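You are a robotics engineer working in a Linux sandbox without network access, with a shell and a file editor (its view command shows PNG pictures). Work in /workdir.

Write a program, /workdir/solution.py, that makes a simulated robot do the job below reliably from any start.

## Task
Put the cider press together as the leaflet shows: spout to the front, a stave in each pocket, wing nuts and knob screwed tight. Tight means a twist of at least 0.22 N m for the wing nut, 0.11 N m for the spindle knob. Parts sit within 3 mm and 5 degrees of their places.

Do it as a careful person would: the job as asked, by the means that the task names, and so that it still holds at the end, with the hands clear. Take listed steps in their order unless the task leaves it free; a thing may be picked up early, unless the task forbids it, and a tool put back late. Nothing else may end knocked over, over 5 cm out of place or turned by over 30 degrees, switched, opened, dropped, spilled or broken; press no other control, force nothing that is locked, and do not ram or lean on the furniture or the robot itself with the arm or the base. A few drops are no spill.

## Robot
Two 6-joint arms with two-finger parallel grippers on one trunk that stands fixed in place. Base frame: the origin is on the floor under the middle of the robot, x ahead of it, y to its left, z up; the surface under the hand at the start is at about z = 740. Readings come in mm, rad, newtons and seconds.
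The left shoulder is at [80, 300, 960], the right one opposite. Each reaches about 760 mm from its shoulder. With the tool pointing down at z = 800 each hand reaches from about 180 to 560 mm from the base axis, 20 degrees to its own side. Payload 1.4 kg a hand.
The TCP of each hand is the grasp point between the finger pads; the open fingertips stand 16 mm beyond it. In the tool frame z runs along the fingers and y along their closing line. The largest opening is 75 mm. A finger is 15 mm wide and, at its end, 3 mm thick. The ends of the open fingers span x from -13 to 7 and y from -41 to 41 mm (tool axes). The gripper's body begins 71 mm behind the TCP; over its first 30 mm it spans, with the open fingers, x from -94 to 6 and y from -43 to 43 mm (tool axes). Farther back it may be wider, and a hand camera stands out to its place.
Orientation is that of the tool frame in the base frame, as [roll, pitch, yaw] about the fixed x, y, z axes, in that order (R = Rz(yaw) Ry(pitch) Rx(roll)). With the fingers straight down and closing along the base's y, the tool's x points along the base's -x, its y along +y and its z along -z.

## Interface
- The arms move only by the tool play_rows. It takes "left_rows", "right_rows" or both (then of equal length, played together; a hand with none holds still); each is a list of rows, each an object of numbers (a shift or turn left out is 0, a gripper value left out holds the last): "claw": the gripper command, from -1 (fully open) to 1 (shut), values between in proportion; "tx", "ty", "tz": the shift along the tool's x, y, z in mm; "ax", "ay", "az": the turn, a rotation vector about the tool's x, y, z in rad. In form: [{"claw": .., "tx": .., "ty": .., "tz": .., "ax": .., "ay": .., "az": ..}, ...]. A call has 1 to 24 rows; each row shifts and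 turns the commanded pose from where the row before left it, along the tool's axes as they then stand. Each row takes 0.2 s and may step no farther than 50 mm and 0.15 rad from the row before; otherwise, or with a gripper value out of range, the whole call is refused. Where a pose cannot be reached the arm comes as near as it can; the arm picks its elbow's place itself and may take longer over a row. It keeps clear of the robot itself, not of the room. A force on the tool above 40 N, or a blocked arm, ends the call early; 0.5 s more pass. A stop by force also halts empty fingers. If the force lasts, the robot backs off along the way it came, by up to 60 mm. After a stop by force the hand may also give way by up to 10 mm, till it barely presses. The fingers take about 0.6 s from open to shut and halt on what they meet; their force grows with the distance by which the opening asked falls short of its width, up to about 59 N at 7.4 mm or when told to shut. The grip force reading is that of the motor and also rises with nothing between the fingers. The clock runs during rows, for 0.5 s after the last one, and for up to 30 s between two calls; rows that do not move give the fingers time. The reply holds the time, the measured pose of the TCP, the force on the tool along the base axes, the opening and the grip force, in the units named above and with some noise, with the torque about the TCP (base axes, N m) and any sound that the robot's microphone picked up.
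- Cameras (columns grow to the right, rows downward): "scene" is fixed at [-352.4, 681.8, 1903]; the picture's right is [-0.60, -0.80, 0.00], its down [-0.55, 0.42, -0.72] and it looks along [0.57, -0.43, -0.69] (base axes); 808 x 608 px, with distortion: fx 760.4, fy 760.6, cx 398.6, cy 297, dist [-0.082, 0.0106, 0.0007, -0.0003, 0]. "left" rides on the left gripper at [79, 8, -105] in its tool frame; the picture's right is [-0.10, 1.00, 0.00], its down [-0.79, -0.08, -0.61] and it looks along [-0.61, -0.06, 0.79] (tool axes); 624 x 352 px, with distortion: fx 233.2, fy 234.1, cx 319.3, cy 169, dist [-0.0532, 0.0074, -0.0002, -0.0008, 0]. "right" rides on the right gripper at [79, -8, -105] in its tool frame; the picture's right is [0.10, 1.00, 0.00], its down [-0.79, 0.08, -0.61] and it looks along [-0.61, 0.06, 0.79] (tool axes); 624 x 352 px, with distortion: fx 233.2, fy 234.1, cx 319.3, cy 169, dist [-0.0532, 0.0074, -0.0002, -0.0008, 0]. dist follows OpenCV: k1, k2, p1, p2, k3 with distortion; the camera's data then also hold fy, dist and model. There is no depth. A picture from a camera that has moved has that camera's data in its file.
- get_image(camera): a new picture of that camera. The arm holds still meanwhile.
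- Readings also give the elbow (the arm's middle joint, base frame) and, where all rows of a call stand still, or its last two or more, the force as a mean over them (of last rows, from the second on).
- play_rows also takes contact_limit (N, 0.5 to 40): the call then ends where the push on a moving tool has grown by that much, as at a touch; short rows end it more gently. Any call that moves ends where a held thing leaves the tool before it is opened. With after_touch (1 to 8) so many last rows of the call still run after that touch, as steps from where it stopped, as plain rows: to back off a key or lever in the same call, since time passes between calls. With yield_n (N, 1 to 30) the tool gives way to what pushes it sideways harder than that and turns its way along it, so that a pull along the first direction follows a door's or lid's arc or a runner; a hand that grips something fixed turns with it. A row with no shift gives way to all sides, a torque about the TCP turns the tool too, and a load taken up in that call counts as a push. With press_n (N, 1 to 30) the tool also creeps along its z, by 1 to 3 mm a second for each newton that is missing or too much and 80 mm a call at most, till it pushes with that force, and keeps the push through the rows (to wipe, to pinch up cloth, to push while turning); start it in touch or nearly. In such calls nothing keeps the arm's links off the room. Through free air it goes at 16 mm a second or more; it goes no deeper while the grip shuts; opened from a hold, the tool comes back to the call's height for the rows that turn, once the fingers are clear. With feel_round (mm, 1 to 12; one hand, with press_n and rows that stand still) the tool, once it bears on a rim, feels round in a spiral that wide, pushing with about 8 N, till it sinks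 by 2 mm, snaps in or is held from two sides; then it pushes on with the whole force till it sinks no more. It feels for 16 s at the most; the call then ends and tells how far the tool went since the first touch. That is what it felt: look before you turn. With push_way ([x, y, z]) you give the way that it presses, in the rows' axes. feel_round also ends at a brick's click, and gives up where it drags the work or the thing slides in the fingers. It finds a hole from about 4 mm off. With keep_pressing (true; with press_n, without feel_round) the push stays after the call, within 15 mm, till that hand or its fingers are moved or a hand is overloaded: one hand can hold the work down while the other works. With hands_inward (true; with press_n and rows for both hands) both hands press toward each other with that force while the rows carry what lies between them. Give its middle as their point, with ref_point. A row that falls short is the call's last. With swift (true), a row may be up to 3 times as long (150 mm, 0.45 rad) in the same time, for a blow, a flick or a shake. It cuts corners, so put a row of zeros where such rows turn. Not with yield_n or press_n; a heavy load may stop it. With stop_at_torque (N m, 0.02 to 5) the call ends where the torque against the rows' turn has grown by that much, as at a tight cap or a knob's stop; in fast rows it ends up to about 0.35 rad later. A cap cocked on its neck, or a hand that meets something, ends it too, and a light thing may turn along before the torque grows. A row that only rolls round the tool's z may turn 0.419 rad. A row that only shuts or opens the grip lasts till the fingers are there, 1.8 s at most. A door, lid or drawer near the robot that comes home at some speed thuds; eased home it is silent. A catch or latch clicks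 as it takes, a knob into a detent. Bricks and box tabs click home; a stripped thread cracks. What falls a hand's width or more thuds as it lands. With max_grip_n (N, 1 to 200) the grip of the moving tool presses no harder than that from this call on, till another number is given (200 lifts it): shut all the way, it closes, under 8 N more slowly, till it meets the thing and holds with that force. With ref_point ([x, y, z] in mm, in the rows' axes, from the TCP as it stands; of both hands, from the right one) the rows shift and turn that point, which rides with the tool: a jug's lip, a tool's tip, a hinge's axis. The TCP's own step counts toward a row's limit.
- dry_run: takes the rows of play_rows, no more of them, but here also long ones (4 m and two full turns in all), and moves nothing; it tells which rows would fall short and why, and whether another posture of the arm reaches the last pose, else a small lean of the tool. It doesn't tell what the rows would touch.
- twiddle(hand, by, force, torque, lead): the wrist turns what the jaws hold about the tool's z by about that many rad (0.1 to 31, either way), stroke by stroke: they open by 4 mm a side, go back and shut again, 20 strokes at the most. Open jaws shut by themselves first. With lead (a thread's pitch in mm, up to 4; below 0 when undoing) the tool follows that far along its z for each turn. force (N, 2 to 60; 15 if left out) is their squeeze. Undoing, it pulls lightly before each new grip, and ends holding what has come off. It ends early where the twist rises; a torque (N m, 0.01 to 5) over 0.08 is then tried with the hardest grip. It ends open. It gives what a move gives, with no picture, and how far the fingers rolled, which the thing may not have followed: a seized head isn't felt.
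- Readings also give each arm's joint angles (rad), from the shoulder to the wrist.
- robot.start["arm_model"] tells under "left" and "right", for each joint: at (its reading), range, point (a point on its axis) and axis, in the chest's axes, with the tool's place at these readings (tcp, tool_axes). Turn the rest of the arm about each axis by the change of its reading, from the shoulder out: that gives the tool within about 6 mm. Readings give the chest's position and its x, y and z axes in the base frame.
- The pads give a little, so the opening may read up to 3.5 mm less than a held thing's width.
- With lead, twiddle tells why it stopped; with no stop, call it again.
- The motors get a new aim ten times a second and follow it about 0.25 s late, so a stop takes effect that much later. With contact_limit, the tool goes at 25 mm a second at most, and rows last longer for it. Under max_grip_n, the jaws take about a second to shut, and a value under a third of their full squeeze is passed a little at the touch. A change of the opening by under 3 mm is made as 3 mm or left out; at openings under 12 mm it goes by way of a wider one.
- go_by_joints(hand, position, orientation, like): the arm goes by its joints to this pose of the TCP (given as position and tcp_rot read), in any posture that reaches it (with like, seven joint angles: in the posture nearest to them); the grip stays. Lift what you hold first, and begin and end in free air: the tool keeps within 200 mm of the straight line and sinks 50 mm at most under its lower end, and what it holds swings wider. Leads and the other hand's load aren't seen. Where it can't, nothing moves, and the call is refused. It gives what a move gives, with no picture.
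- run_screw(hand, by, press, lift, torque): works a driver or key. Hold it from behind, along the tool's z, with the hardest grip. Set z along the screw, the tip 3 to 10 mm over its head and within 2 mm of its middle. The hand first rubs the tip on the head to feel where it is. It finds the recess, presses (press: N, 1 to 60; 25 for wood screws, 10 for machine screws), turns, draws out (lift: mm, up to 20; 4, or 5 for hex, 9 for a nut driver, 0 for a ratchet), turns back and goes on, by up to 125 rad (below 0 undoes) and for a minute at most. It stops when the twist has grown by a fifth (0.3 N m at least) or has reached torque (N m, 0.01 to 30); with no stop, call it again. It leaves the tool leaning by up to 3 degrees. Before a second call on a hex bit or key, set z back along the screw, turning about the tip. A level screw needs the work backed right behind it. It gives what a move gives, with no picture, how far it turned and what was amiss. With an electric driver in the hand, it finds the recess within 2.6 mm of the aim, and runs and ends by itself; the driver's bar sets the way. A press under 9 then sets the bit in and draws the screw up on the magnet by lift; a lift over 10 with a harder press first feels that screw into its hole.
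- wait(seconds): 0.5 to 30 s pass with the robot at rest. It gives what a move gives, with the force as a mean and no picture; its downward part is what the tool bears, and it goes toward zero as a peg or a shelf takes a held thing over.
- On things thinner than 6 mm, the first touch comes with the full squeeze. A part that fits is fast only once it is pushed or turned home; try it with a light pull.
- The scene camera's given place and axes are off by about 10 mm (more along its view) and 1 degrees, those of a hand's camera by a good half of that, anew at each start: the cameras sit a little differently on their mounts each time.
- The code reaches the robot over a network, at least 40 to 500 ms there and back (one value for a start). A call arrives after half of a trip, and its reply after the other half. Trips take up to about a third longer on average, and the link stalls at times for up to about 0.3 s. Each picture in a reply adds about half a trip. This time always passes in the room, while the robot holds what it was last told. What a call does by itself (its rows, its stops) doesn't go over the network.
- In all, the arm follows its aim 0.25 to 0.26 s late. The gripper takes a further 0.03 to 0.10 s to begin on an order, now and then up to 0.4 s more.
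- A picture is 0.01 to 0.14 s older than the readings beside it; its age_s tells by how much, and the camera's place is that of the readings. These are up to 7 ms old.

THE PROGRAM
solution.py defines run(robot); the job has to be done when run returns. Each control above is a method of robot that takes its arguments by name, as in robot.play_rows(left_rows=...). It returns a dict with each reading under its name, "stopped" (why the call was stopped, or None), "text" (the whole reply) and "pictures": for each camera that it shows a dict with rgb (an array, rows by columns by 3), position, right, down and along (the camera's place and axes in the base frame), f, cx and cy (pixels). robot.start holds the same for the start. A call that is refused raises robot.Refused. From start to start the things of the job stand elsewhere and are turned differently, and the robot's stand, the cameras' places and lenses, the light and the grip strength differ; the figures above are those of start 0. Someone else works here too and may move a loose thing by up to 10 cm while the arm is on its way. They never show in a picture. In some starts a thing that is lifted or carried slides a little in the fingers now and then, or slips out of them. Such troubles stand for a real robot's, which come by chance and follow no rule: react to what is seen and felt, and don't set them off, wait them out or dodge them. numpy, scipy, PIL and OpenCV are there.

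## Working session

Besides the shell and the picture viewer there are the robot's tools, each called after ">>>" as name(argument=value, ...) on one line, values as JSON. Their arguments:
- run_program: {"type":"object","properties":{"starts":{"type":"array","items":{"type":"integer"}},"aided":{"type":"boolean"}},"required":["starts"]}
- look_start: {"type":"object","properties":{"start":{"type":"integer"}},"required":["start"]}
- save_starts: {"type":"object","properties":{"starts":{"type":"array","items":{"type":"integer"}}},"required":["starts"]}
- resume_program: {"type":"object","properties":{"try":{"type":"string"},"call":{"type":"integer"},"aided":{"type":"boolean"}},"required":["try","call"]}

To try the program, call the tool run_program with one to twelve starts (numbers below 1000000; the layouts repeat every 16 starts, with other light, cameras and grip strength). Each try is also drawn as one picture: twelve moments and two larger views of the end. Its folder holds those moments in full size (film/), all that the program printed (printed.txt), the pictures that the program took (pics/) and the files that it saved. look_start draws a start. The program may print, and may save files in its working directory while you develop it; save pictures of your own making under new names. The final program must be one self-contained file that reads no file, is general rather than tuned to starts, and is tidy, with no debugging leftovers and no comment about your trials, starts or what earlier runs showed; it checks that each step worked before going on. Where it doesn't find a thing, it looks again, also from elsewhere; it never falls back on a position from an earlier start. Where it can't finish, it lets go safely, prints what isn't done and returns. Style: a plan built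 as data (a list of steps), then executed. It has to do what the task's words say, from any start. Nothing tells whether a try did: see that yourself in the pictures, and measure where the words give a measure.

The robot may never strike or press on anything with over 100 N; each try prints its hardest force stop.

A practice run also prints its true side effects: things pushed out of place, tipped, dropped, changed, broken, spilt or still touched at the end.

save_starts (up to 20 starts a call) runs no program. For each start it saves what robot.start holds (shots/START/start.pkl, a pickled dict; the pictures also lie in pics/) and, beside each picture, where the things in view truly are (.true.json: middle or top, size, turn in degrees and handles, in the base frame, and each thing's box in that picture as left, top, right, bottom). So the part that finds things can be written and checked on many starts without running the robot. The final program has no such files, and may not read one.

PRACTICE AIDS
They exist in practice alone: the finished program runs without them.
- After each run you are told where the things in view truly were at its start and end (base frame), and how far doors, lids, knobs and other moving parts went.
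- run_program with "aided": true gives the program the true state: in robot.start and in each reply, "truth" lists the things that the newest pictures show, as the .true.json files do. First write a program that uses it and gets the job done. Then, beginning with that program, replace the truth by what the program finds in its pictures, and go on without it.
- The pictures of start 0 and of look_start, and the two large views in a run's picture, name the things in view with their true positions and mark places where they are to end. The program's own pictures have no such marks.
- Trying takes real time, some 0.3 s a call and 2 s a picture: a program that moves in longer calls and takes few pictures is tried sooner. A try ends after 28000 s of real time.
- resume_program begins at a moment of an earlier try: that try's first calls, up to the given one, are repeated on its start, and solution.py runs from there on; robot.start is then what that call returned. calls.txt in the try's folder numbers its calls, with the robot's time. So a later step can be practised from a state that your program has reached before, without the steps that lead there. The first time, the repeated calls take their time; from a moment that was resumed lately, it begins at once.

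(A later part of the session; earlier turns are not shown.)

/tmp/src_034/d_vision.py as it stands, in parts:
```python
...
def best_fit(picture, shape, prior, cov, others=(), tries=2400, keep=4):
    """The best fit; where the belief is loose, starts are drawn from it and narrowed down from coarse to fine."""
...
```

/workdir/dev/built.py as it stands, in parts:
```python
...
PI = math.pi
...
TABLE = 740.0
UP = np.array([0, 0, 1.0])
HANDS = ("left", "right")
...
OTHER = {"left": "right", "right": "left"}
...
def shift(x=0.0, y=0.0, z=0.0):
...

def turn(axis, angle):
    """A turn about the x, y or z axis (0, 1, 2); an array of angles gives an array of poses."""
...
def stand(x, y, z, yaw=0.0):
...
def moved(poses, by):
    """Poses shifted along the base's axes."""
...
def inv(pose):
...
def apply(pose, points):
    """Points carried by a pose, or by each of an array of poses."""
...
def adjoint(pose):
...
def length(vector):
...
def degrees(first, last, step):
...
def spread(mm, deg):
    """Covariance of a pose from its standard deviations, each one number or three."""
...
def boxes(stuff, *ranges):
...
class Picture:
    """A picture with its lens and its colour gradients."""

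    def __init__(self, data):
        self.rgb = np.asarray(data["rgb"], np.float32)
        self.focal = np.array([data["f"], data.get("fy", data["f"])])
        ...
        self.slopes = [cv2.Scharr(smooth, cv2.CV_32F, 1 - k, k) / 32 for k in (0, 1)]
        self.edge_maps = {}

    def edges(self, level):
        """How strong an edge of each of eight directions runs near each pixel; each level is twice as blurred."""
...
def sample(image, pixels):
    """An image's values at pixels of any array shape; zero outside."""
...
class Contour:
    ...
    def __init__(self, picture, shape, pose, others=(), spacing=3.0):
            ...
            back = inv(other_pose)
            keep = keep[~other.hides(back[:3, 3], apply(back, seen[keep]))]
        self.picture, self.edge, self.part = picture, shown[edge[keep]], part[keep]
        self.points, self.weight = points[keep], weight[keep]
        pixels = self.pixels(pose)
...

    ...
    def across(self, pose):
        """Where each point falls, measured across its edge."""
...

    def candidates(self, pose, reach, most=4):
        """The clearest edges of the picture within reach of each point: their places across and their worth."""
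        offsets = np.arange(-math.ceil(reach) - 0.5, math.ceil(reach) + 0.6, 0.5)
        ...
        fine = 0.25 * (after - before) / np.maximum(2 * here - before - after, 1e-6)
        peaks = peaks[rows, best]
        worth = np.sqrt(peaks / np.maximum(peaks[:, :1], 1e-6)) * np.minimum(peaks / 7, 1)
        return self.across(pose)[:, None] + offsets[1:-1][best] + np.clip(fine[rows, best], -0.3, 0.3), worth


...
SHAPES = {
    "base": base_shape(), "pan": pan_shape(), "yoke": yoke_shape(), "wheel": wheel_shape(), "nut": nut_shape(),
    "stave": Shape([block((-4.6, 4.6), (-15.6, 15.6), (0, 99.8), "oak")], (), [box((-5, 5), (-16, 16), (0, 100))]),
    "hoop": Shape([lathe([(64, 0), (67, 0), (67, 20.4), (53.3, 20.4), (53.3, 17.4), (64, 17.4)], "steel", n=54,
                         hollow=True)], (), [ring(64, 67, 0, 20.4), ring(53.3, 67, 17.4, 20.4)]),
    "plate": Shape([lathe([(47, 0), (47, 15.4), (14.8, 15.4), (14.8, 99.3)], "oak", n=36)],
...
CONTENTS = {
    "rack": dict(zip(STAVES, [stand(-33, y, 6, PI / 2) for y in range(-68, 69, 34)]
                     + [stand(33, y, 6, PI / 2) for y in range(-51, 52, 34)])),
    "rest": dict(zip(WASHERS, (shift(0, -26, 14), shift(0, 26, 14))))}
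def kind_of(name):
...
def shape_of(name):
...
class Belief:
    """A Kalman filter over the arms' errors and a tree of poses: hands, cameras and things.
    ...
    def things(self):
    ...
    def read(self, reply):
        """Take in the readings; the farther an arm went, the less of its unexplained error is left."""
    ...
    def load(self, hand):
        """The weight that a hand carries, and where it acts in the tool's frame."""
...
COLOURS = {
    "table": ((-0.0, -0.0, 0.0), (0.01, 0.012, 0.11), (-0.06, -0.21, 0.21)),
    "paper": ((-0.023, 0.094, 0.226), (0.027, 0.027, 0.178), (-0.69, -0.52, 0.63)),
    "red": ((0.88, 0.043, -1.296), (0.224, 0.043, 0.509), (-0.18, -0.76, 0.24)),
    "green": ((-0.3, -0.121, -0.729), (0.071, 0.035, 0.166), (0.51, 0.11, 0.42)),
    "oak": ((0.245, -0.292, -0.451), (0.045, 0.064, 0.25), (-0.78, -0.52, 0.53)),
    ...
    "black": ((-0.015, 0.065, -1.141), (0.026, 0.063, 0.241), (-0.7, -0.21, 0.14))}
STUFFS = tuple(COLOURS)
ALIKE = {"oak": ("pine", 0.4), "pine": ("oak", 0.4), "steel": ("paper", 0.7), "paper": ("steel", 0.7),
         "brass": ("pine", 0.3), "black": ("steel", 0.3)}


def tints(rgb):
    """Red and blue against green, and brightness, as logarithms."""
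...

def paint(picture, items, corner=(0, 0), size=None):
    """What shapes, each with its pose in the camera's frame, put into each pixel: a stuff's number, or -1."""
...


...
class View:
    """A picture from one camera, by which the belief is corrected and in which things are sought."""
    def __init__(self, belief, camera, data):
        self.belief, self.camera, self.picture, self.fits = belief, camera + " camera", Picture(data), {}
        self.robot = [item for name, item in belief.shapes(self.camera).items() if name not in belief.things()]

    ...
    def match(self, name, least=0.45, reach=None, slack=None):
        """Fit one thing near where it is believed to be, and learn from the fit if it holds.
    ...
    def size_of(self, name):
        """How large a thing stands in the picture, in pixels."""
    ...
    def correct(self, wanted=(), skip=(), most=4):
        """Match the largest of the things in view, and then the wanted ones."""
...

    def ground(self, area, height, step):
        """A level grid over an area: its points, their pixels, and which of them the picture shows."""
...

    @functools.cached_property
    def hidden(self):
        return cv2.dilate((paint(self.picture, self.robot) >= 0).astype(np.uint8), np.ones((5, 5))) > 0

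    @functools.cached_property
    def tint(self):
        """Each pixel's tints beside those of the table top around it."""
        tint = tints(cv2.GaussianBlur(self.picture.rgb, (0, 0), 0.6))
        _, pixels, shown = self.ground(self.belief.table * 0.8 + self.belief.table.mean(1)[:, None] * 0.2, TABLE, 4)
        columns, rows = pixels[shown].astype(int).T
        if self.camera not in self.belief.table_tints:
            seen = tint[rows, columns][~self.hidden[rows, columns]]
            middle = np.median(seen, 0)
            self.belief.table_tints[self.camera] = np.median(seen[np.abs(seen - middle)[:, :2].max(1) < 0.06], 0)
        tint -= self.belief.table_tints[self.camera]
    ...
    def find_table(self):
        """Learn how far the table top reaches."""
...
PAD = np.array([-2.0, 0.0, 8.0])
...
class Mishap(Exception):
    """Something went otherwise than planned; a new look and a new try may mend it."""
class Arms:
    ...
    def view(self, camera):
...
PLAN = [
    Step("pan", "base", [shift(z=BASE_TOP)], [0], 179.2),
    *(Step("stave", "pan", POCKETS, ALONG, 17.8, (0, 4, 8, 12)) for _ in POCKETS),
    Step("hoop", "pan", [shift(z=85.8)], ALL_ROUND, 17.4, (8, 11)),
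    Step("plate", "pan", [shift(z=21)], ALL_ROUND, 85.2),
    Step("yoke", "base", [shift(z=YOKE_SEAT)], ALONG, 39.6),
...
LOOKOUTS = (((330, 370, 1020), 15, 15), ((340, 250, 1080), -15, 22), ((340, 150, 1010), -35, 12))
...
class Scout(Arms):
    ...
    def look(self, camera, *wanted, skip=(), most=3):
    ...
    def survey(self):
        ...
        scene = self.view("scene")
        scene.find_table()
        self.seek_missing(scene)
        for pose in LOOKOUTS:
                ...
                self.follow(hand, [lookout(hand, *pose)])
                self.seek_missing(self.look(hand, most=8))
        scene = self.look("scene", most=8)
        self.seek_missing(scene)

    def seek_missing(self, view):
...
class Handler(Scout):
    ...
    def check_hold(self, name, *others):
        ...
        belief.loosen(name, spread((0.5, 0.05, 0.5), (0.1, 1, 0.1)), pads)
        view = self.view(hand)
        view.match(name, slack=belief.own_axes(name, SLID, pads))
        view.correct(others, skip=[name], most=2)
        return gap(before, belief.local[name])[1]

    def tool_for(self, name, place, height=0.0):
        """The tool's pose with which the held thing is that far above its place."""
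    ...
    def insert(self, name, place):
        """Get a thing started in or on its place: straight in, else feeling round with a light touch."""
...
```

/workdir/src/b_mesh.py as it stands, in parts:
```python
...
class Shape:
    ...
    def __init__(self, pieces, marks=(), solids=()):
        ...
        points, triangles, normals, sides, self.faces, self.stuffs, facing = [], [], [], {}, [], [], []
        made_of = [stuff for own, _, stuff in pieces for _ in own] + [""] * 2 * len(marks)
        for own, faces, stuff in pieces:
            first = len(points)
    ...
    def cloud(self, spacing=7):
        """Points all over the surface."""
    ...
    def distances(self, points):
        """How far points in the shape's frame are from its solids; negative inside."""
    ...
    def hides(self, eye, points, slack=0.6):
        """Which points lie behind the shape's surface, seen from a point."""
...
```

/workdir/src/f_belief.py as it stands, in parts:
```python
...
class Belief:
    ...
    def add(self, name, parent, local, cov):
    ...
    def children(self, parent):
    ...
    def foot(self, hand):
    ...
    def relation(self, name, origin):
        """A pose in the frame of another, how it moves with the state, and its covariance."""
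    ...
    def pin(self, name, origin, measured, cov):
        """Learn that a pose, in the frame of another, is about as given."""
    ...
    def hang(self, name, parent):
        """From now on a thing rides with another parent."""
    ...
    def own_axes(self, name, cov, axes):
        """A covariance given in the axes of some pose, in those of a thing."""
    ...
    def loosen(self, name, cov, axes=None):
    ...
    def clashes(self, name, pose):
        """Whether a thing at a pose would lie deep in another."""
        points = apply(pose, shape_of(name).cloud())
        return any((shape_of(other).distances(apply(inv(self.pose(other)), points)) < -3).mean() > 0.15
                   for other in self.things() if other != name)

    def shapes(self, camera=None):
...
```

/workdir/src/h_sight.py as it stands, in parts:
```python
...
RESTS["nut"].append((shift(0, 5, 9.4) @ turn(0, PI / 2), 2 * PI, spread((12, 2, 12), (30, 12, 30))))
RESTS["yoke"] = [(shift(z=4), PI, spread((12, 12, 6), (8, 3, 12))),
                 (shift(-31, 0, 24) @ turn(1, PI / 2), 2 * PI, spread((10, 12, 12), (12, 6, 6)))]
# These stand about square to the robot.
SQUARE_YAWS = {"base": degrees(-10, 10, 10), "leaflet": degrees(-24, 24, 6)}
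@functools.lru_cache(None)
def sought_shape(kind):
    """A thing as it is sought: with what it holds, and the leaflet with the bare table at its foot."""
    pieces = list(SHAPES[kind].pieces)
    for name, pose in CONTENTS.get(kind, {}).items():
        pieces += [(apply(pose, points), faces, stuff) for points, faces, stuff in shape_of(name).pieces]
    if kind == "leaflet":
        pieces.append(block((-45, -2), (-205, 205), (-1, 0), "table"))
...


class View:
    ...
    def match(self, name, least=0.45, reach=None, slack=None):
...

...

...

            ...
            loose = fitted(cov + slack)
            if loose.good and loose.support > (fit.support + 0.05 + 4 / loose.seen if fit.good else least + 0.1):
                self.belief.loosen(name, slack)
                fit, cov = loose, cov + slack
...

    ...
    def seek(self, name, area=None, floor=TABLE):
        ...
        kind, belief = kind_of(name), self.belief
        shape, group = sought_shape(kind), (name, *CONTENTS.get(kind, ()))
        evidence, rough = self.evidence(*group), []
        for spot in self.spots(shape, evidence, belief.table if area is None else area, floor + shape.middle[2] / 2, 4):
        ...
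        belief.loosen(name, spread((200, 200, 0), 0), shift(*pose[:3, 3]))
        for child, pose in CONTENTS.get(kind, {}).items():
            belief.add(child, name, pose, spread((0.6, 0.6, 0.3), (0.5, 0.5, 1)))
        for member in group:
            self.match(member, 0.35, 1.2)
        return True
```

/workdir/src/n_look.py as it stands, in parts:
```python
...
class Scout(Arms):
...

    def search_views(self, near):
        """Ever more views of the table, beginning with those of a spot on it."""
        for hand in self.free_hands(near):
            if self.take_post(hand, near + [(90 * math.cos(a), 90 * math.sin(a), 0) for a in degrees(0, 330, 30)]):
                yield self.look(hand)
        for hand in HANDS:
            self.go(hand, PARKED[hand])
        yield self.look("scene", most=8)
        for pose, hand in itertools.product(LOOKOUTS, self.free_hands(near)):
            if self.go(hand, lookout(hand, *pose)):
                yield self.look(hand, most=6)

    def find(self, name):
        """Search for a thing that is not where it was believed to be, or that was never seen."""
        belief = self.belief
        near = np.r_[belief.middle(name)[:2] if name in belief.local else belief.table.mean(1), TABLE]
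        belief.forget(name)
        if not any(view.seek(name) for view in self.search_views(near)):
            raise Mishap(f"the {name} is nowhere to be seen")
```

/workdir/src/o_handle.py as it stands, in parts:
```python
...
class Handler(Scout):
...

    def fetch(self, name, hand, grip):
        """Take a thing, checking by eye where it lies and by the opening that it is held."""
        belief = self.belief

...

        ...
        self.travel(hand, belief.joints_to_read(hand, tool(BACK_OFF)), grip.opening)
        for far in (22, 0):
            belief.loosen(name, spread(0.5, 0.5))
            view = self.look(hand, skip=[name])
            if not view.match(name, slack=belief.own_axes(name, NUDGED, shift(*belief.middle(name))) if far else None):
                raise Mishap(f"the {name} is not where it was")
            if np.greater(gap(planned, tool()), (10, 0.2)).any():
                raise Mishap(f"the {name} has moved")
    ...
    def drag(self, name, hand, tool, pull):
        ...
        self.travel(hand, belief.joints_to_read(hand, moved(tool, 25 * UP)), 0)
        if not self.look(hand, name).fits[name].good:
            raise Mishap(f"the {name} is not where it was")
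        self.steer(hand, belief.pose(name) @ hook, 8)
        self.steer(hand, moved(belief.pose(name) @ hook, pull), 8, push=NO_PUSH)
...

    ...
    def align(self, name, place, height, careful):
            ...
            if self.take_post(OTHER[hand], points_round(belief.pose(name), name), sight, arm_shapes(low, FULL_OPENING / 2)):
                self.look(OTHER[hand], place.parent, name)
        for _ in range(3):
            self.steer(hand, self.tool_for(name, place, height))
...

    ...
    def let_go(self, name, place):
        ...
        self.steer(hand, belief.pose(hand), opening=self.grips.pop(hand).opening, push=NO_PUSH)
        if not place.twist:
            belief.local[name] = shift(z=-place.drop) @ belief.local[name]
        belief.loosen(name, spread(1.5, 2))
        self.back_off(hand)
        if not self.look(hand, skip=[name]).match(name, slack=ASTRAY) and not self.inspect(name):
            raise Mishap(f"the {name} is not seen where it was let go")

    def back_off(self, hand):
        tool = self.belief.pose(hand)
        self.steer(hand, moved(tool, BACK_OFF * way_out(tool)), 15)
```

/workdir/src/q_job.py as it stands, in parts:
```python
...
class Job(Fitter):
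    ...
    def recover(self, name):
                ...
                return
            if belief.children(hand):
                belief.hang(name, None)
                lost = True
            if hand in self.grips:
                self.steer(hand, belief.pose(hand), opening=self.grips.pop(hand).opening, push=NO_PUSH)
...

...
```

```bash
cd /workdir; cp dev/built.py /tmp/built_old.py; python - <<'E'
def sub(f,a,b):
    s=open('src/'+f).read();assert a in s,(f,a);open('src/'+f,'w').write(s.replace(a,b))
sub('b_mesh.py','''        made_of = [stuff for own, _, stuff in pieces for _ in own] + [""] * 2 * len(marks)
''','''        made_of = [STUFFS.index(stuff) for own, _, stuff in pieces for _ in own] + [-1] * 2 * len(marks)
''')
sub('d_vision.py','''    """A picture with its lens and its colour gradients."""

    def __init__(self, data):
''','''    """A picture with its lens, its colour gradients and its tints."""

    def __init__(self, data):
''')
sub('d_vision.py','''        self.edge_maps = {}

''','''        self.tints, self.table_tint, self.edge_maps = tints(smooth), None, {}

''')
sub('d_vision.py','''~other.hides(back[:3, 3], apply(back, seen[keep]))]''','''~other.hides(back[:3, 3], apply(back, seen[keep]), 2.5)]''')
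sub('d_vision.py','''        self.picture, self.edge, self.part = picture, shown[edge[keep]], part[keep]
''','''        self.picture, self.stuffs = picture, shape.edge_stuffs[shown[edge[keep]]]
''')
sub('d_vision.py','''    def candidates(self, pose, reach, most=4):
''','''    def likeness(self, pose, offsets):
        """How well the hue just inside each offset across each point suits what the shape is made of there."""
        if self.picture.table_tint is None:
            return np.ones(offsets.shape)
        spots = self.pixels(pose)[:, None] + (offsets - 1.6 * self.rim[:, None])[..., None] * self.normal[:, None]
        hue, (own, scatter) = (sample(self.picture.tints, spots) - self.picture.table_tint)[..., :2], HUES
        own, scatter = own[self.stuffs, None], scatter[self.stuffs, None]
        part = np.clip((hue * own).sum(2) / ((own * own).sum(2) + 1e-9), 0.55, 1.3)
        return 0.2 + 0.8 * np.exp(-0.5 * ((hue - part[..., None] * own) ** 2).sum(2) / scatter ** 2)

    def candidates(self, pose, reach, most=4):
''')
sub('d_vision.py','''        peaks = peaks[rows, best]
        worth = np.sqrt(peaks / np.maximum(peaks[:, :1], 1e-6)) * np.minimum(peaks / 7, 1)
        return self.across(pose)[:, None] + offsets[1:-1][best] + np.clip(fine[rows, best], -0.3, 0.3), worth
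''','''        peaks, found = peaks[rows, best], offsets[1:-1][best] + np.clip(fine[rows, best], -0.3, 0.3)
        like = self.likeness(pose, found)
        worth = np.sqrt(peaks * like ** 2 / np.maximum((peaks * like ** 2).max(1, keepdims=True), 1e-6))
        return self.across(pose)[:, None] + found, worth * np.minimum(peaks / 7, like)
''')
s=open('src/g_colour.py').read()
i=s.index('def paint(')
open('src/a_hue.py','w').write(s[:i].rstrip()+'\n')
open('src/g_paint.py','w').write(s[i:])
import os;os.remove('src/g_colour.py')
sub('a_hue.py','''STUFFS = tuple(COLOURS)
''','''STUFFS = tuple(COLOURS)
# Each stuff's hue and its scatter near an edge; the last entry, for mere marks, lets any hue pass.
HUES = (np.array([mean[:2] for mean, _, _ in COLOURS.values()] + [(0, 0)]),
        np.array([dict(red=0.14, brass=0.14, steel=0.14).get(name, 0.08) for name in STUFFS] + [np.inf]))
''')
sub('h_sight.py','''        self.robot = [item for''','''        self.picture.table_tint = belief.table_tints.get(self.camera)
        self.robot = [item for''')
sub('h_sight.py','''    @functools.cached_property
    def tint(self):
        """Each pixel's tints beside those of the table top around it."""
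        tint = tints(cv2.GaussianBlur(self.picture.rgb, (0, 0), 0.6))
        _, pixels, shown = self.ground(self.belief.table * 0.8 + self.belief.table.mean(1)[:, None] * 0.2, TABLE, 4)
        columns, rows = pixels[shown].astype(int).T
        if self.camera not in self.belief.table_tints:
            seen = tint[rows, columns][~self.hidden[rows, columns]]
            middle = np.median(seen, 0)
            self.belief.table_tints[self.camera] = np.median(seen[np.abs(seen - middle)[:, :2].max(1) < 0.06], 0)
        tint -= self.belief.table_tints[self.camera]
        bare = np.zeros(tint.shape[:2], np.float32)
        bare[rows, columns] = 1
''','''    def table_pixels(self):
        """The rows and columns of a grid over the inner part of the table top."""
        _, pixels, shown = self.ground(self.belief.table * 0.8 + self.belief.table.mean(1)[:, None] * 0.2, TABLE, 4)
        return tuple(pixels[shown].astype(int).T[::-1])

    def learn_tint(self):
        """Learn how this camera shows the table top; all other colours are told beside that one."""
        seen = self.picture.tints[self.table_pixels()][~self.hidden[self.table_pixels()]]
        usual = np.abs(seen - np.median(seen, 0))[:, :2].max(1) < 0.06
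        self.picture.table_tint = self.belief.table_tints[self.camera] = np.median(seen[usual], 0)

    @functools.cached_property
    def tint(self):
        """Each pixel's tints beside those of the table top around it."""
        tint = self.picture.tints - self.picture.table_tint
        bare = np.zeros(tint.shape[:2], np.float32)
        bare[self.table_pixels()] = 1
''')
sub('n_look.py','''        scene.find_table()
''','''        scene.learn_tint()
        scene.find_table()
''')
sub('n_look.py','''                self.seek_missing(self.look(hand, most=8))
''','''                view = self.view(hand)
                if pose is LOOKOUTS[0]:
                    view.learn_tint()
                view.correct(most=8)
                self.seek_missing(view)
''')
E
cat dev/build.py; python dev/build.py; grep -n "\.edge\b\|\.part\b\|unhidden\|\.whole" src/*.py | head; cat > dev/t40.py <<'E'
"""Replay matches on saved views with old and new code."""
import sys;sys.path.insert(0,'/workdir/dev');sys.path.insert(0,'/tmp')
import built as N, built_old as O, pickle,glob,numpy as np,collections,copy,cv2
cv2.setNumThreads(1)
np.set_printoptions(precision=2,suppress=True,linewidth=200)
out=collections.defaultdict(list)
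for run in ('037_start2','037_start3','037_start7','036_start0'):
  for f in sorted(glob.glob(f'/workdir/runs/{run}/v0*.pkl'))[8:200:5]:
    n=int(f[-8:-4])
    if run=='037_start2' and n>189 or run=='037_start3' and n>168:break
    d=pickle.load(open(f,'rb'));V=[]
    for M in (O,N):
        B=M.Belief();B.__dict__.update(copy.deepcopy(d['belief']));B.cov=B.cov.astype(float);B.tools={};V.append(M.View(B,d['cam'],d['pic']))
    names=[m for m in V[0].belief.things() if m!='leaflet' and V[0].size_of(m)>15];names.sort(key=V[0].size_of,reverse=True)
    for m in names:
        r=[v.match(m) for v in V];a,b=(v.fits[m] for v in V)
        if a.seen>12 and b.seen>12:out[N.kind_of(m)].append((a.support,b.support,*r,a.surprise,b.surprise))
for k,v in out.items():
    v=np.array(v,float);print(k,len(v),'old',np.percentile(v[:,0],(5,25,50)),'new',np.percentile(v[:,1],(5,25,50)),'ok',v[:,2:4].mean(0),'sur90',np.percentile(v[:,4:],90,axis=0))
E
time python dev/t40.py
```

```text
import glob,sys
def build(out='/workdir/dev/built.py'):
    parts=[open(f).read().strip('\n') for f in sorted(glob.glob('/workdir/src/*.py'))]
    open(out,'w').write('\n\n\n'.join(parts)+'\n')
if __name__=='__main__': build(*sys.argv[1:])
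src/d_vision.py:71:        self.whole = weight.sum()
src/d_vision.py:75:        self.unhidden = weight[keep].sum()
base 60 old [0.65 0.73 0.76] new [0.57 0.66 0.73] ok [1. 1.] sur90 [10.69  9.41]
yoke 65 old [0.67 0.72 0.78] new [0.6  0.69 0.72] ok [0.98 0.98] sur90 [6.37 7.09]
cradle 36 old [0.29 0.5  0.71] new [0.31 0.5  0.7 ] ok [0.72 0.75] sur90 [8.47 8.66]
hoop 40 old [0.57 0.66 0.7 ] new [0.46 0.66 0.7 ] ok [0.97 0.93] sur90 [10.11  9.14]
plate 30 old [0.62 0.68 0.74] new [0.59 0.66 0.73] ok [1. 1.] sur90 [8.45 8.55]
pan 49 old [0.55 0.61 0.64] new [0.44 0.53 0.62] ok [1.   0.88] sur90 [5.36 4.95]
knob 30 old [0.81 0.87 0.98] new [0.62 0.7  0.86] ok [1. 1.] sur90 [4.39 6.44]
rack 30 old [0.77 0.86 0.91] new [0.77 0.85 0.91] ok [1. 1.] sur90 [5.29 5.29]
stave 271 old [0.56 0.73 0.81] new [0.4  0.65 0.76] ok [0.97 0.87] sur90 [11.63 11.28]
wheel 53 old [0.64 0.69 0.76] new [0.51 0.62 0.72] ok [1. 1.] sur90 [3.13 3.2 ]
rest 26 old [0.62 0.71 0.75] new [0.55 0.66 0.68] ok [1. 1.] sur90 [5.54 5.51]
nut 54 old [0.54 0.65 0.69] new [0.41 0.62 0.65] ok [0.94 0.89] sur90 [5.28 4.93]
washer 49 old [0.53 0.66 0.69] new [0.53 0.64 0.7 ] ok [0.96 0.96] sur90 [ 6.97 10.29]
real	1m6.633s
user	1m52.895s
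sys	0m0.814s
```

```bash
cd /workdir; sed -i 's/apply(back, seen\[keep\]), 2.5)\]/apply(back, seen[keep]))]/' src/d_vision.py; sed -i 's/dict(red=0.14, brass=0.14, steel=0.14)/dict(red=0.16, brass=0.16, steel=0.16, black=0.2)/' src/a_hue.py; python dev/build.py; sed -i 's/^        if a.seen>12 and b.seen>12:out/        if r[0] and not r[1] and b.seen>25:print(run,n,m,"%.2f %.2f %d"%(a.support,b.support,b.seen))\n&/' dev/t40.py; python dev/t40.py
```

```text
036_start0 407 pan 0.59 0.43 480
036_start0 424 pan 0.51 0.47 64
036_start0 424 stave 3 0.74 0.48 32
036_start0 521 stave 7 0.56 0.49 34
036_start0 572 stave 7 0.57 0.47 31
036_start0 594 pan 0.55 0.45 329
036_start0 594 stave 5 0.51 0.36 50
036_start0 611 stave 5 0.56 0.27 54
036_start0 611 stave 3 0.57 0.44 43
036_start0 718 stave 5 0.54 0.24 39
base 60 old [0.65 0.73 0.76] new [0.58 0.67 0.73] ok [1. 1.] sur90 [10.69  9.44]
yoke 65 old [0.67 0.72 0.78] new [0.62 0.7  0.73] ok [0.98 0.98] sur90 [6.37 6.27]
cradle 36 old [0.29 0.5  0.71] new [0.29 0.5  0.7 ] ok [0.72 0.72] sur90 [8.47 8.47]
hoop 40 old [0.57 0.66 0.7 ] new [0.46 0.66 0.7 ] ok [0.97 0.93] sur90 [10.11  9.22]
plate 30 old [0.62 0.68 0.74] new [0.6  0.66 0.73] ok [1. 1.] sur90 [8.45 8.25]
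pan 49 old [0.55 0.61 0.64] new [0.46 0.55 0.63] ok [1.   0.94] sur90 [5.36 4.97]
knob 30 old [0.81 0.87 0.98] new [0.76 0.81 0.96] ok [1. 1.] sur90 [4.39 4.38]
rack 30 old [0.77 0.86 0.91] new [0.77 0.86 0.91] ok [1. 1.] sur90 [5.29 5.29]
stave 271 old [0.56 0.73 0.81] new [0.44 0.67 0.77] ok [0.97 0.89] sur90 [11.63 11.23]
wheel 53 old [0.64 0.69 0.76] new [0.52 0.62 0.72] ok [1. 1.] sur90 [3.13 3.18]
rest 26 old [0.62 0.71 0.75] new [0.6  0.68 0.74] ok [1. 1.] sur90 [5.54 5.54]
nut 54 old [0.54 0.65 0.69] new [0.44 0.63 0.67] ok [0.94 0.89] sur90 [5.28 5.19]
washer 49 old [0.53 0.66 0.69] new [0.55 0.66 0.7 ] ok [0.96 0.96] sur90 [6.97 9.2 ]
```

```bash
cd /workdir; R=70 python dev/near.py 036 "stave 5" 611b 718b 594b 407b
```

```text
(no output)
```

View /workdir/view/a.png

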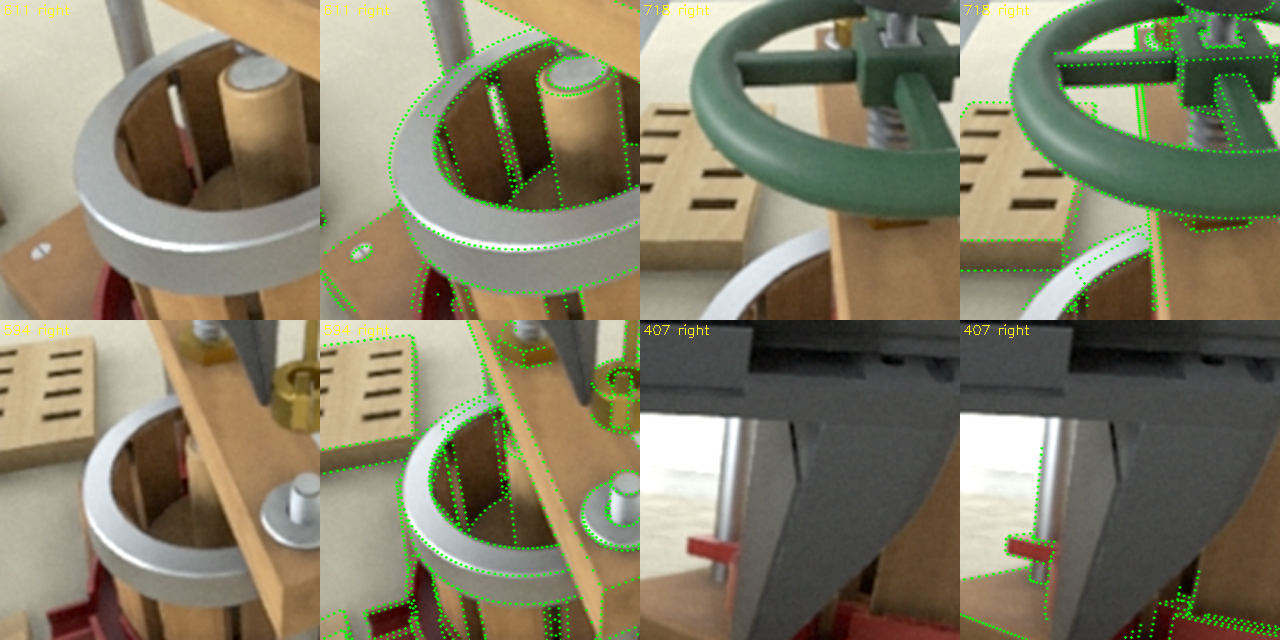

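```bash
cd /workdir; python - <<'E'
def sub(f,a,b):
    s=open('src/'+f).read();assert a in s,(f,a);open('src/'+f,'w').write(s.replace(a,b))
sub('d_vision.py','''        self.whole = weight.sum()
''','')
sub('d_vision.py','''        self.unhidden = weight[keep].sum()
''','')
sub('f_belief.py','''        """Whether a thing at a pose would lie deep in another."""
        points = apply(pose, shape_of(name).cloud())
        return any((shape_of(other).distances(apply(inv(self.pose(other)), points)) < -3).mean() > 0.15
                   for other in self.things() if other != name)
''','''        """Whether a thing at a pose would lie deep in another, or just where one of its kind is."""
        points, middle = apply(pose, shape_of(name).cloud()), apply(pose, shape_of(name).middle)
        return any((shape_of(other).distances(apply(inv(self.pose(other)), points)) < -3).mean() > 0.15
                   or kind_of(other) == kind_of(name) and length(self.middle(other) - middle) < 12
                   for other in self.things() if other != name)
''')
sub('h_sight.py','''            if loose.good and loose.support > (fit.support + 0.05 + 4 / loose.seen if fit.good else least + 0.1):
''','''            better = loose.good and loose.support > (fit.support + 0.05 + 4 / loose.seen if fit.good else least + 0.1)
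            if better and not self.belief.clashes(name, self.belief.pose(self.camera) @ loose.pose):
''')
sub('h_sight.py','''def sought_shape(kind):
    """A thing as it is sought: with what it holds, and the leaflet with the bare table at its foot."""
    pieces = list(SHAPES[kind].pieces)
    for name, pose in CONTENTS.get(kind, {}).items():
        pieces += [(apply(pose, points), faces, stuff) for points, faces, stuff in shape_of(name).pieces]
''','''def sought_shape(kind, held):
    """A thing as it is sought: with what it holds, and the leaflet with the bare table at its foot."""
    pieces = list(SHAPES[kind].pieces)
    for name in held:
        pieces += [(apply(CONTENTS[kind][name], points), faces, stuff) for points, faces, stuff in shape_of(name).pieces]
''')
sub('h_sight.py','''        shape, group = sought_shape(kind), (name, *CONTENTS.get(kind, ()))
''','''        held = tuple(child for child in CONTENTS.get(kind, ()) if belief.parent.get(child, name) == name)
        shape, group = sought_shape(kind, held), (name, *held)
''')
sub('h_sight.py','''        for child, pose in CONTENTS.get(kind, {}).items():
            belief.add(child, name, pose, spread((0.6, 0.6, 0.3), (0.5, 0.5, 1)))
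        for member in group:
            self.match(member, 0.35, 1.2)
        return True
''','''        for child in held:
            belief.add(child, name, CONTENTS[kind][child], spread((0.6, 0.6, 0.3), (0.5, 0.5, 1)))
        for member in group:
            self.match(member, 0.35, 1.2)
        return True

    def seek_among(self, name, perches):
        """Try a thing at some poses, each given with the thing it is on; the belief takes in the best that fits."""
        belief, found = self.belief, []
        for parent, local in perches:
            pose, _, cov = belief.relation(parent, self.camera)
            cov = adjoint(inv(local)) @ cov @ adjoint(inv(local)).T + PERCHED
            if not belief.clashes(name, belief.pose(parent) @ local):
                fit = best_fit(self.picture, shape_of(name), pose @ local, cov, self.others(name))
                if fit.seen > 20 and fit.support > 0.55 + 3 / fit.seen:
                    found.append((fit.score, parent, local))
        if found:
            belief.add(name, *max(found, key=lambda item: item[0])[1:], PERCHED)
        return bool(found) and self.match(name)
''')
sub('h_sight.py','''# These stand about square''','''PERCHED = spread(1.2, (2, 2, 4))
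# These stand about square''')
sub('h_sight.py','''RESTS["yoke"] = [''','''RESTS["stave"].append((shift(-50, 0, 4.6) @ turn(1, PI / 2), PI, spread((0.5, 12, 12), (12, 0.5, 0.5))))
RESTS["yoke"] = [''')
s=open('src/n_look.py').read()
i=s.index('    def search_views(')
s=s[:i]+'''    def search_views(self, near):
        """Ever more views of the table, beginning with those of a spot above it and of the table below that."""
        ring = np.array([(math.cos(a), math.sin(a), 0) for a in degrees(0, 330, 30)])
        for points in (near + 30 * ring + 10 * UP, np.r_[near[:2], TABLE + 30] + 100 * ring):
            for hand in self.free_hands(near):
                if self.take_post(hand, points):
                    yield self.look(hand)
        for hand in HANDS:
            self.go(hand, PARKED[hand])
        yield self.look("scene", most=8)
        for pose, hand in itertools.product(LOOKOUTS, self.free_hands(near)):
            if self.go(hand, lookout(hand, *pose)):
                yield self.look(hand, most=6)

    def perches(self, name):
        """Where a thing may sit other than on the table: in its holder, or in its place in the press."""
        found = [(holder, pose) for holder, held in CONTENTS.items() if name in held for pose in held.values()]
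        step = next((step for step in PLAN if step.name == kind_of(name)), None)
        if step and (step.on == "base" or self.belief.parent.get(step.on) == "base"):
            found += [(step.on, seat @ stand(0, 0, z, yaw)) for seat in step.seats
                      for z in ((0, step.entry - 2) if step.torque else (0,))
                      for yaw in (step.yaws[:12] if step.name == "nut" else step.yaws[:1])]
        return [(parent, pose) for parent, pose in found if parent in self.belief.local]

    def find(self, name):
        """Search for a thing that is not where it was believed to be, or that was never seen."""
        belief = self.belief
        if (holder := belief.parent.get(name)) in CONTENTS and not self.inspect(holder):
            self.find(holder)
        near = belief.middle(name) if name in belief.local else np.r_[belief.table.mean(1), TABLE]
        if not any(view.seek_among(name, self.perches(name)) or view.seek(name) for view in self.search_views(near)):
            raise Mishap(f"the {name} is nowhere to be seen")
'''
open('src/n_look.py','w').write(s)
sub('o_handle.py','''        for far in (22, 0):
            belief.loosen(name, spread(0.5, 0.5))
            view = self.look(hand, skip=[name])
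            if not view.match(name, slack=belief.own_axes(name, NUDGED, shift(*belief.middle(name))) if far else None):
                raise Mishap(f"the {name} is not where it was")
''','''        for far in (22, 0):
            self.sight(name, hand, far > 0)
''')
sub('o_handle.py','''    def fetch(self, name, hand, grip):
''','''    def sight(self, name, hand, first):
        """See a thing with a hand's camera; at the first sight it, or its holder, may have been nudged."""
        belief = self.belief
        loose = belief.parent[name] if belief.parent[name] in CONTENTS else name
        belief.loosen(name, spread(0.5, 0.5))
        view = self.look(hand, skip=[loose, *belief.children(loose)])
        seen = view.match(loose, slack=belief.own_axes(loose, NUDGED, shift(*belief.middle(loose))) if first else None)
        if not (seen if loose == name else view.match(name, slack=PERCHED)):
            raise Mishap(f"the {name} is not where it was")

    def fetch(self, name, hand, grip):
''')
sub('o_handle.py','''        if not self.look(hand, name).fits[name].good:
            raise Mishap(f"the {name} is not where it was")
''','''        self.sight(name, hand, True)
''')
sub('o_handle.py','''                self.look(OTHER[hand], place.parent, name)
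''','''                view = self.look(OTHER[hand], place.parent, skip=[name])
                view.match(name, slack=belief.own_axes(name, SLID, belief.pose(hand) @ shift(*PAD)))
''')
sub('o_handle.py','''        if not place.twist:
            belief.local[name] = shift(z=-place.drop) @ belief.local[name]
        belief.loosen(name, spread(1.5, 2))
''','''        belief.loosen(name, spread(1.5, 2))
        if not place.twist:
            belief.local[name] = shift(z=-place.drop) @ belief.local[name]
            belief.loosen(name, spread(4, 4))
            play = spread((1, 1, 0.4), (1.2, 1.2, 4)) if place.final else spread((4, 4, 1), (2, 2, 4))
            level = shift(*belief.pose(name)[:3, 3])
            belief.pin(name, place.parent, shift(z=-place.drop) @ place.pose, belief.own_axes(name, play, level))
''')
sub('q_job.py','''            if belief.children(hand):
                belief.hang(name, None)
''','''            if belief.children(hand):
                belief.hang(name, None)
                belief.local[name] = moved(belief.local[name], (TABLE - 150 - belief.middle(name)[2]) * UP)
''')
sub('n_look.py','''        near = belief.middle(name) if name in belief.local else np.r_[belief.table.mean(1), TABLE]
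''','''        near = belief.middle(name) if name in belief.local else np.r_[belief.table.mean(1), TABLE]
        near[2] = max(near[2], TABLE)
''')
E
python dev/build.py; grep -n "forget" src/*.py; cat dev/t26.py; cat dev/t29.py | head -30
```

```text
src/f_belief.py:51:    def forget(self, name):
src/q_job.py:141:                    self.belief.forget(name)
import sys;sys.path.insert(0,'dev')
from built import *
import pickle
np.set_printoptions(precision=0,suppress=True,linewidth=190)
def load(s):
    B=pickle.load(open(f'dev/beliefs/{s}.pkl','rb'))
    if isinstance(B,dict): d=B;B=Belief();B.__dict__.update(d)
    B.__dict__.pop('load',None);B.__dict__.setdefault('weights',dict(WEIGHTS));B.tools={};return B
def built(B,upto):
    for n in B.things():
        if n not in('base','leaflet','rack','cradle','rest','pan','yoke','hoop','plate','wheel'):B.forget(n)
    for n,z in (('pan',BASE_TOP),('hoop',BASE_TOP+85.8),('plate',BASE_TOP+21),('yoke',YOKE_SEAT)):B.add(n,'base',shift(z=z),spread(1,1))
    if upto:B.add('wheel','yoke',shift(z=78.5),spread(1,1))
if __name__=='__main__':
  for s in range(16):
    B=load(s);out=[]
    for lab,loc,w in (('L',shift(0,102,203+12),56),('R',shift(0,-102,203+12),56),('K',shift(0,0,YOKE_SEAT+91.5+12),36)):
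        built(B,lab=='K');best=[]
        for h in HANDS:
            room=Room(B,h,(),False);a=degrees(-180,175,5);res=[]
            for tilt in range(0,75,10):
                T=np.array([B.pose('base')@loc@tool_pose((0,0,0),x,tilt*DEG)@shift(*-PAD) for x in a])
                ok=(joint_room(B.joints_to_read(h,T))>.05)&(joint_room(B.joints_to_read(h,moved(T,10*UP)))>.05)
                if ok.any():ok[ok]=room.clearance(T[ok],w)>1
                r=max(len(x) for x in ''.join('x' if o else ' ' for o in np.r_[ok,ok]).split(' '));res.append(max(r-1,0)*5)
            best.append(f'{h[0]} '+' '.join('%3d'%r for r in res))
        out.append(lab+': '+max(best,key=lambda t:max(map(int,t.split()[1:]))))
    print('%2d'%s,B.pose('base')[:2,3],' | '.join(out))
import sys;sys.path.insert(0,'dev')
from t26 import *
np.set_printoptions(precision=0,suppress=True,linewidth=190)
tiles=[]
for s in range(16):
    B=load(s);b=inv(B.pose('base'));Y=b@B.pose('yoke');C=b@B.pose('cradle') if 'cradle' in B.local else np.eye(4)
    pan=np.concatenate([apply(shift(z=z),SHAPES['pan'].cloud(5)) for z in range(25,125,10)])
    d=SHAPES['yoke'].distances(apply(inv(Y),pan)).min()
    print(s,'yoke',Y[:3,3],'yaw %.0f lean %.0f'%(yaw_of(Y)/DEG,lean_of(Y)/DEG),'z',Y[:3,2]*100,'cradle',C[:3,3],'%.0f %.0f'%(yaw_of(C)/DEG,lean_of(C)/DEG),'gap %.0f'%d,'table',B.table.ravel())
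    im=np.full((520,470,3),255,np.uint8);f=lambda p:np.c_[(650-p[:,1])*.4,(1020-p[:,0])*.6].astype(int)
    f=lambda p:np.c_[(700-p[:,1])*.36,(1020-p[:,0])*.36].astype(int);im=im[:320].copy()
    (a,c),(e,g)=B.table;cv2.polylines(im,[f(np.array([(a,e),(a,g),(c,g),(c,e)]))],True,(0,0,0))
    for n in B.things():
        for pts,_,st in shape_of(n).pieces:
            col={'oak':(40,100,160),'pine':(120,190,220),'red':(0,0,200),'green':(0,120,0),'brass':(0,180,220),'steel':(130,130,130),'black':(0,0,0)}.get(st,(200,200,200))
            cv2.polylines(im,[cv2.convexHull(f(apply(B.pose(n),pts)))],True,col if n!='yoke' else (255,0,0))
    for h in HANDS:cv2.circle(im,f(np.array([(150,300*SIDE[h])]))[0],3,(0,0,0))
    cv2.putText(im,str(s),(5,20),0,.7,(0,0,0));tiles.append(im)
cv2.imwrite('view/a.png',np.vstack([np.hstack(tiles[k:k+4]) for k in range(0,16,4)]))
```

```bash
cd /workdir; python - <<'E'
def sub(f,a,b):
    s=open('src/'+f).read();assert a in s,(f,a);open('src/'+f,'w').write(s.replace(a,b))
sub('n_look.py','''        for points in (near + 30 * ring + 10 * UP, np.r_[near[:2], TABLE + 30] + 100 * ring):
            for hand in self.free_hands(near):
                if self.take_post(hand, points):
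''','''        unknown = [(boxes("table", ((-90, 90), (-90, 90), (0, 100))), shift(*near[:2], TABLE))]
        for points in (near + 30 * ring + 10 * UP, np.r_[near[:2], TABLE + 30] + 100 * ring):
            for hand in self.free_hands(near):
                if self.take_post(hand, points, keep_off=unknown):
''')
E
python dev/build.py; export OMP_NUM_THREADS=1 OPENBLAS_NUM_THREADS=1; (python dev/t18.py 1 5 9 13 > /tmp/f1.txt 2>&1 &); python dev/t18.py 4 6 11 14 > /tmp/f2.txt 2>&1; sleep 45; cat /tmp/f1.txt /tmp/f2.txt; python dev/t29.py > /dev/null
```

```text
1: pa rw3t15c3  rw32t30c2  FAIL  FAIL  lw10t30c6d4  lw32t10c7d8  lw10t20c7d8  lw10t40c1  lw10t30c1  lw10t10c4 ho lw14t15c5 pl lw30t25c1 yo rw26Lt35/20c43>rw27t30/60c3 wa rw25t20c5 wa FAIL nu rw19t20c5 nu lw45t5/85c5 wh rw33t30c7 kn rw26t35c4 129s
5: aside lw27t61/65c14> pa FAIL  lw32t40c8  FAIL  FAIL  lw10t70c3  lw10t70c3  lw32t20c2  lw10t35c4  lw10t40c1  lw10t25c3 ho lw14t45c9 pl [yoke lw27t60c9>]lw30t80c9 yo lw27t60c3 wa lw25t35c6 wa lw25t50c7 nu lw45t40c3 nu rw45t1/95c6 wh [drag right t35 90][drag right t35 90][drag right t25 90][drag left t25 90][drag left t25 90]LOOP kn rw26t45c21>lw26t55c4 62s
9: aside rw27t54c10> pa rw3t35c4  rw32t45c2  FAIL  FAIL  lw10t70c4  lw10t75c2  lw32t20c2  lw10t35c4  lw10t40c1  lw10t25c2 ho lw14t40c6 pl lw30t40c1 yo rw27t50c3 wa rw25t30c6 wa lw25t30c6 nu rw45t35c3 nu FAIL wh [drag right t25 90][drag right t25 90][drag right t25 90][drag right t25 90][drag right t25 90]LOOP kn rw26t45c5 92s
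4: aside rw10t62/65c8>> pa rw3t25c3  rw32t40c2  FAIL  FAIL  lw10t60c6  lw10t70c6  lw10t60c2  lw10t40c1  lw32t30c10d12  lw10t30c3 ho [drag left t40 90]lw14t40c6 pl lw30t45c1 yo rw22t60c31>rw27t40c2 wa rw25t25c6 wa lw25t35c6 nu rw45t30c2 nu rw45t6/95c7 wh rw7t20c28>rw7t30c9 kn rw26t45c4 55s
6: aside FAIL pa rw3t45c4  lw32t25c2  lw10t35c11d12  lw32t5c4  lw10t20c7d8  lw10t35c4  lw10t40c1  lw10t40c1  lw10t10c1  lw10t20c2 ho lw14t0c4 pl lw30t25c1 yo lw27t35c6 wa lw25t20c5 wa rw25t30c6 nu lw45t20c3 nu rw45t35/60c5 wh rw7t20c27>lw7t30c8 kn lw26t35c4 47s
11: aside rw10t58/65c6>> pa rw3t20c3  lw32t30c2  FAIL  lw32t10c8d8  lw10t30c7  lw10t20c7d8  lw10t40c1  lw10t40c1  lw10t10c4  lw10t20c2 ho lw14t15c5 pl lw30t25c1 yo lw27t45c3 wa rw25t20c5 wa lw25t50c7 nu lw45t9/90c8 nu rw45t20c3 wh rw33t30c7 kn rw26t40c4 79s
14: aside lw27t40c2>> pa lw3t20c3  lw32t15c2  FAIL  lw32t15c2  lw10t0c9d4  lw10t20c2  lw10t40c1  lw10t40c1  lw10t35c1  lw10t20c2 ho lw14t0c4 pl lw30t40c1 yo lw27t25c4 wa lw25t20c5 wa lw25t35c6 nu lw45t2/85c5 nu lw45t25c2 wh rw7t0c22>lw7t25c6 kn rw26t0c18>lw26t40c4 61s
```

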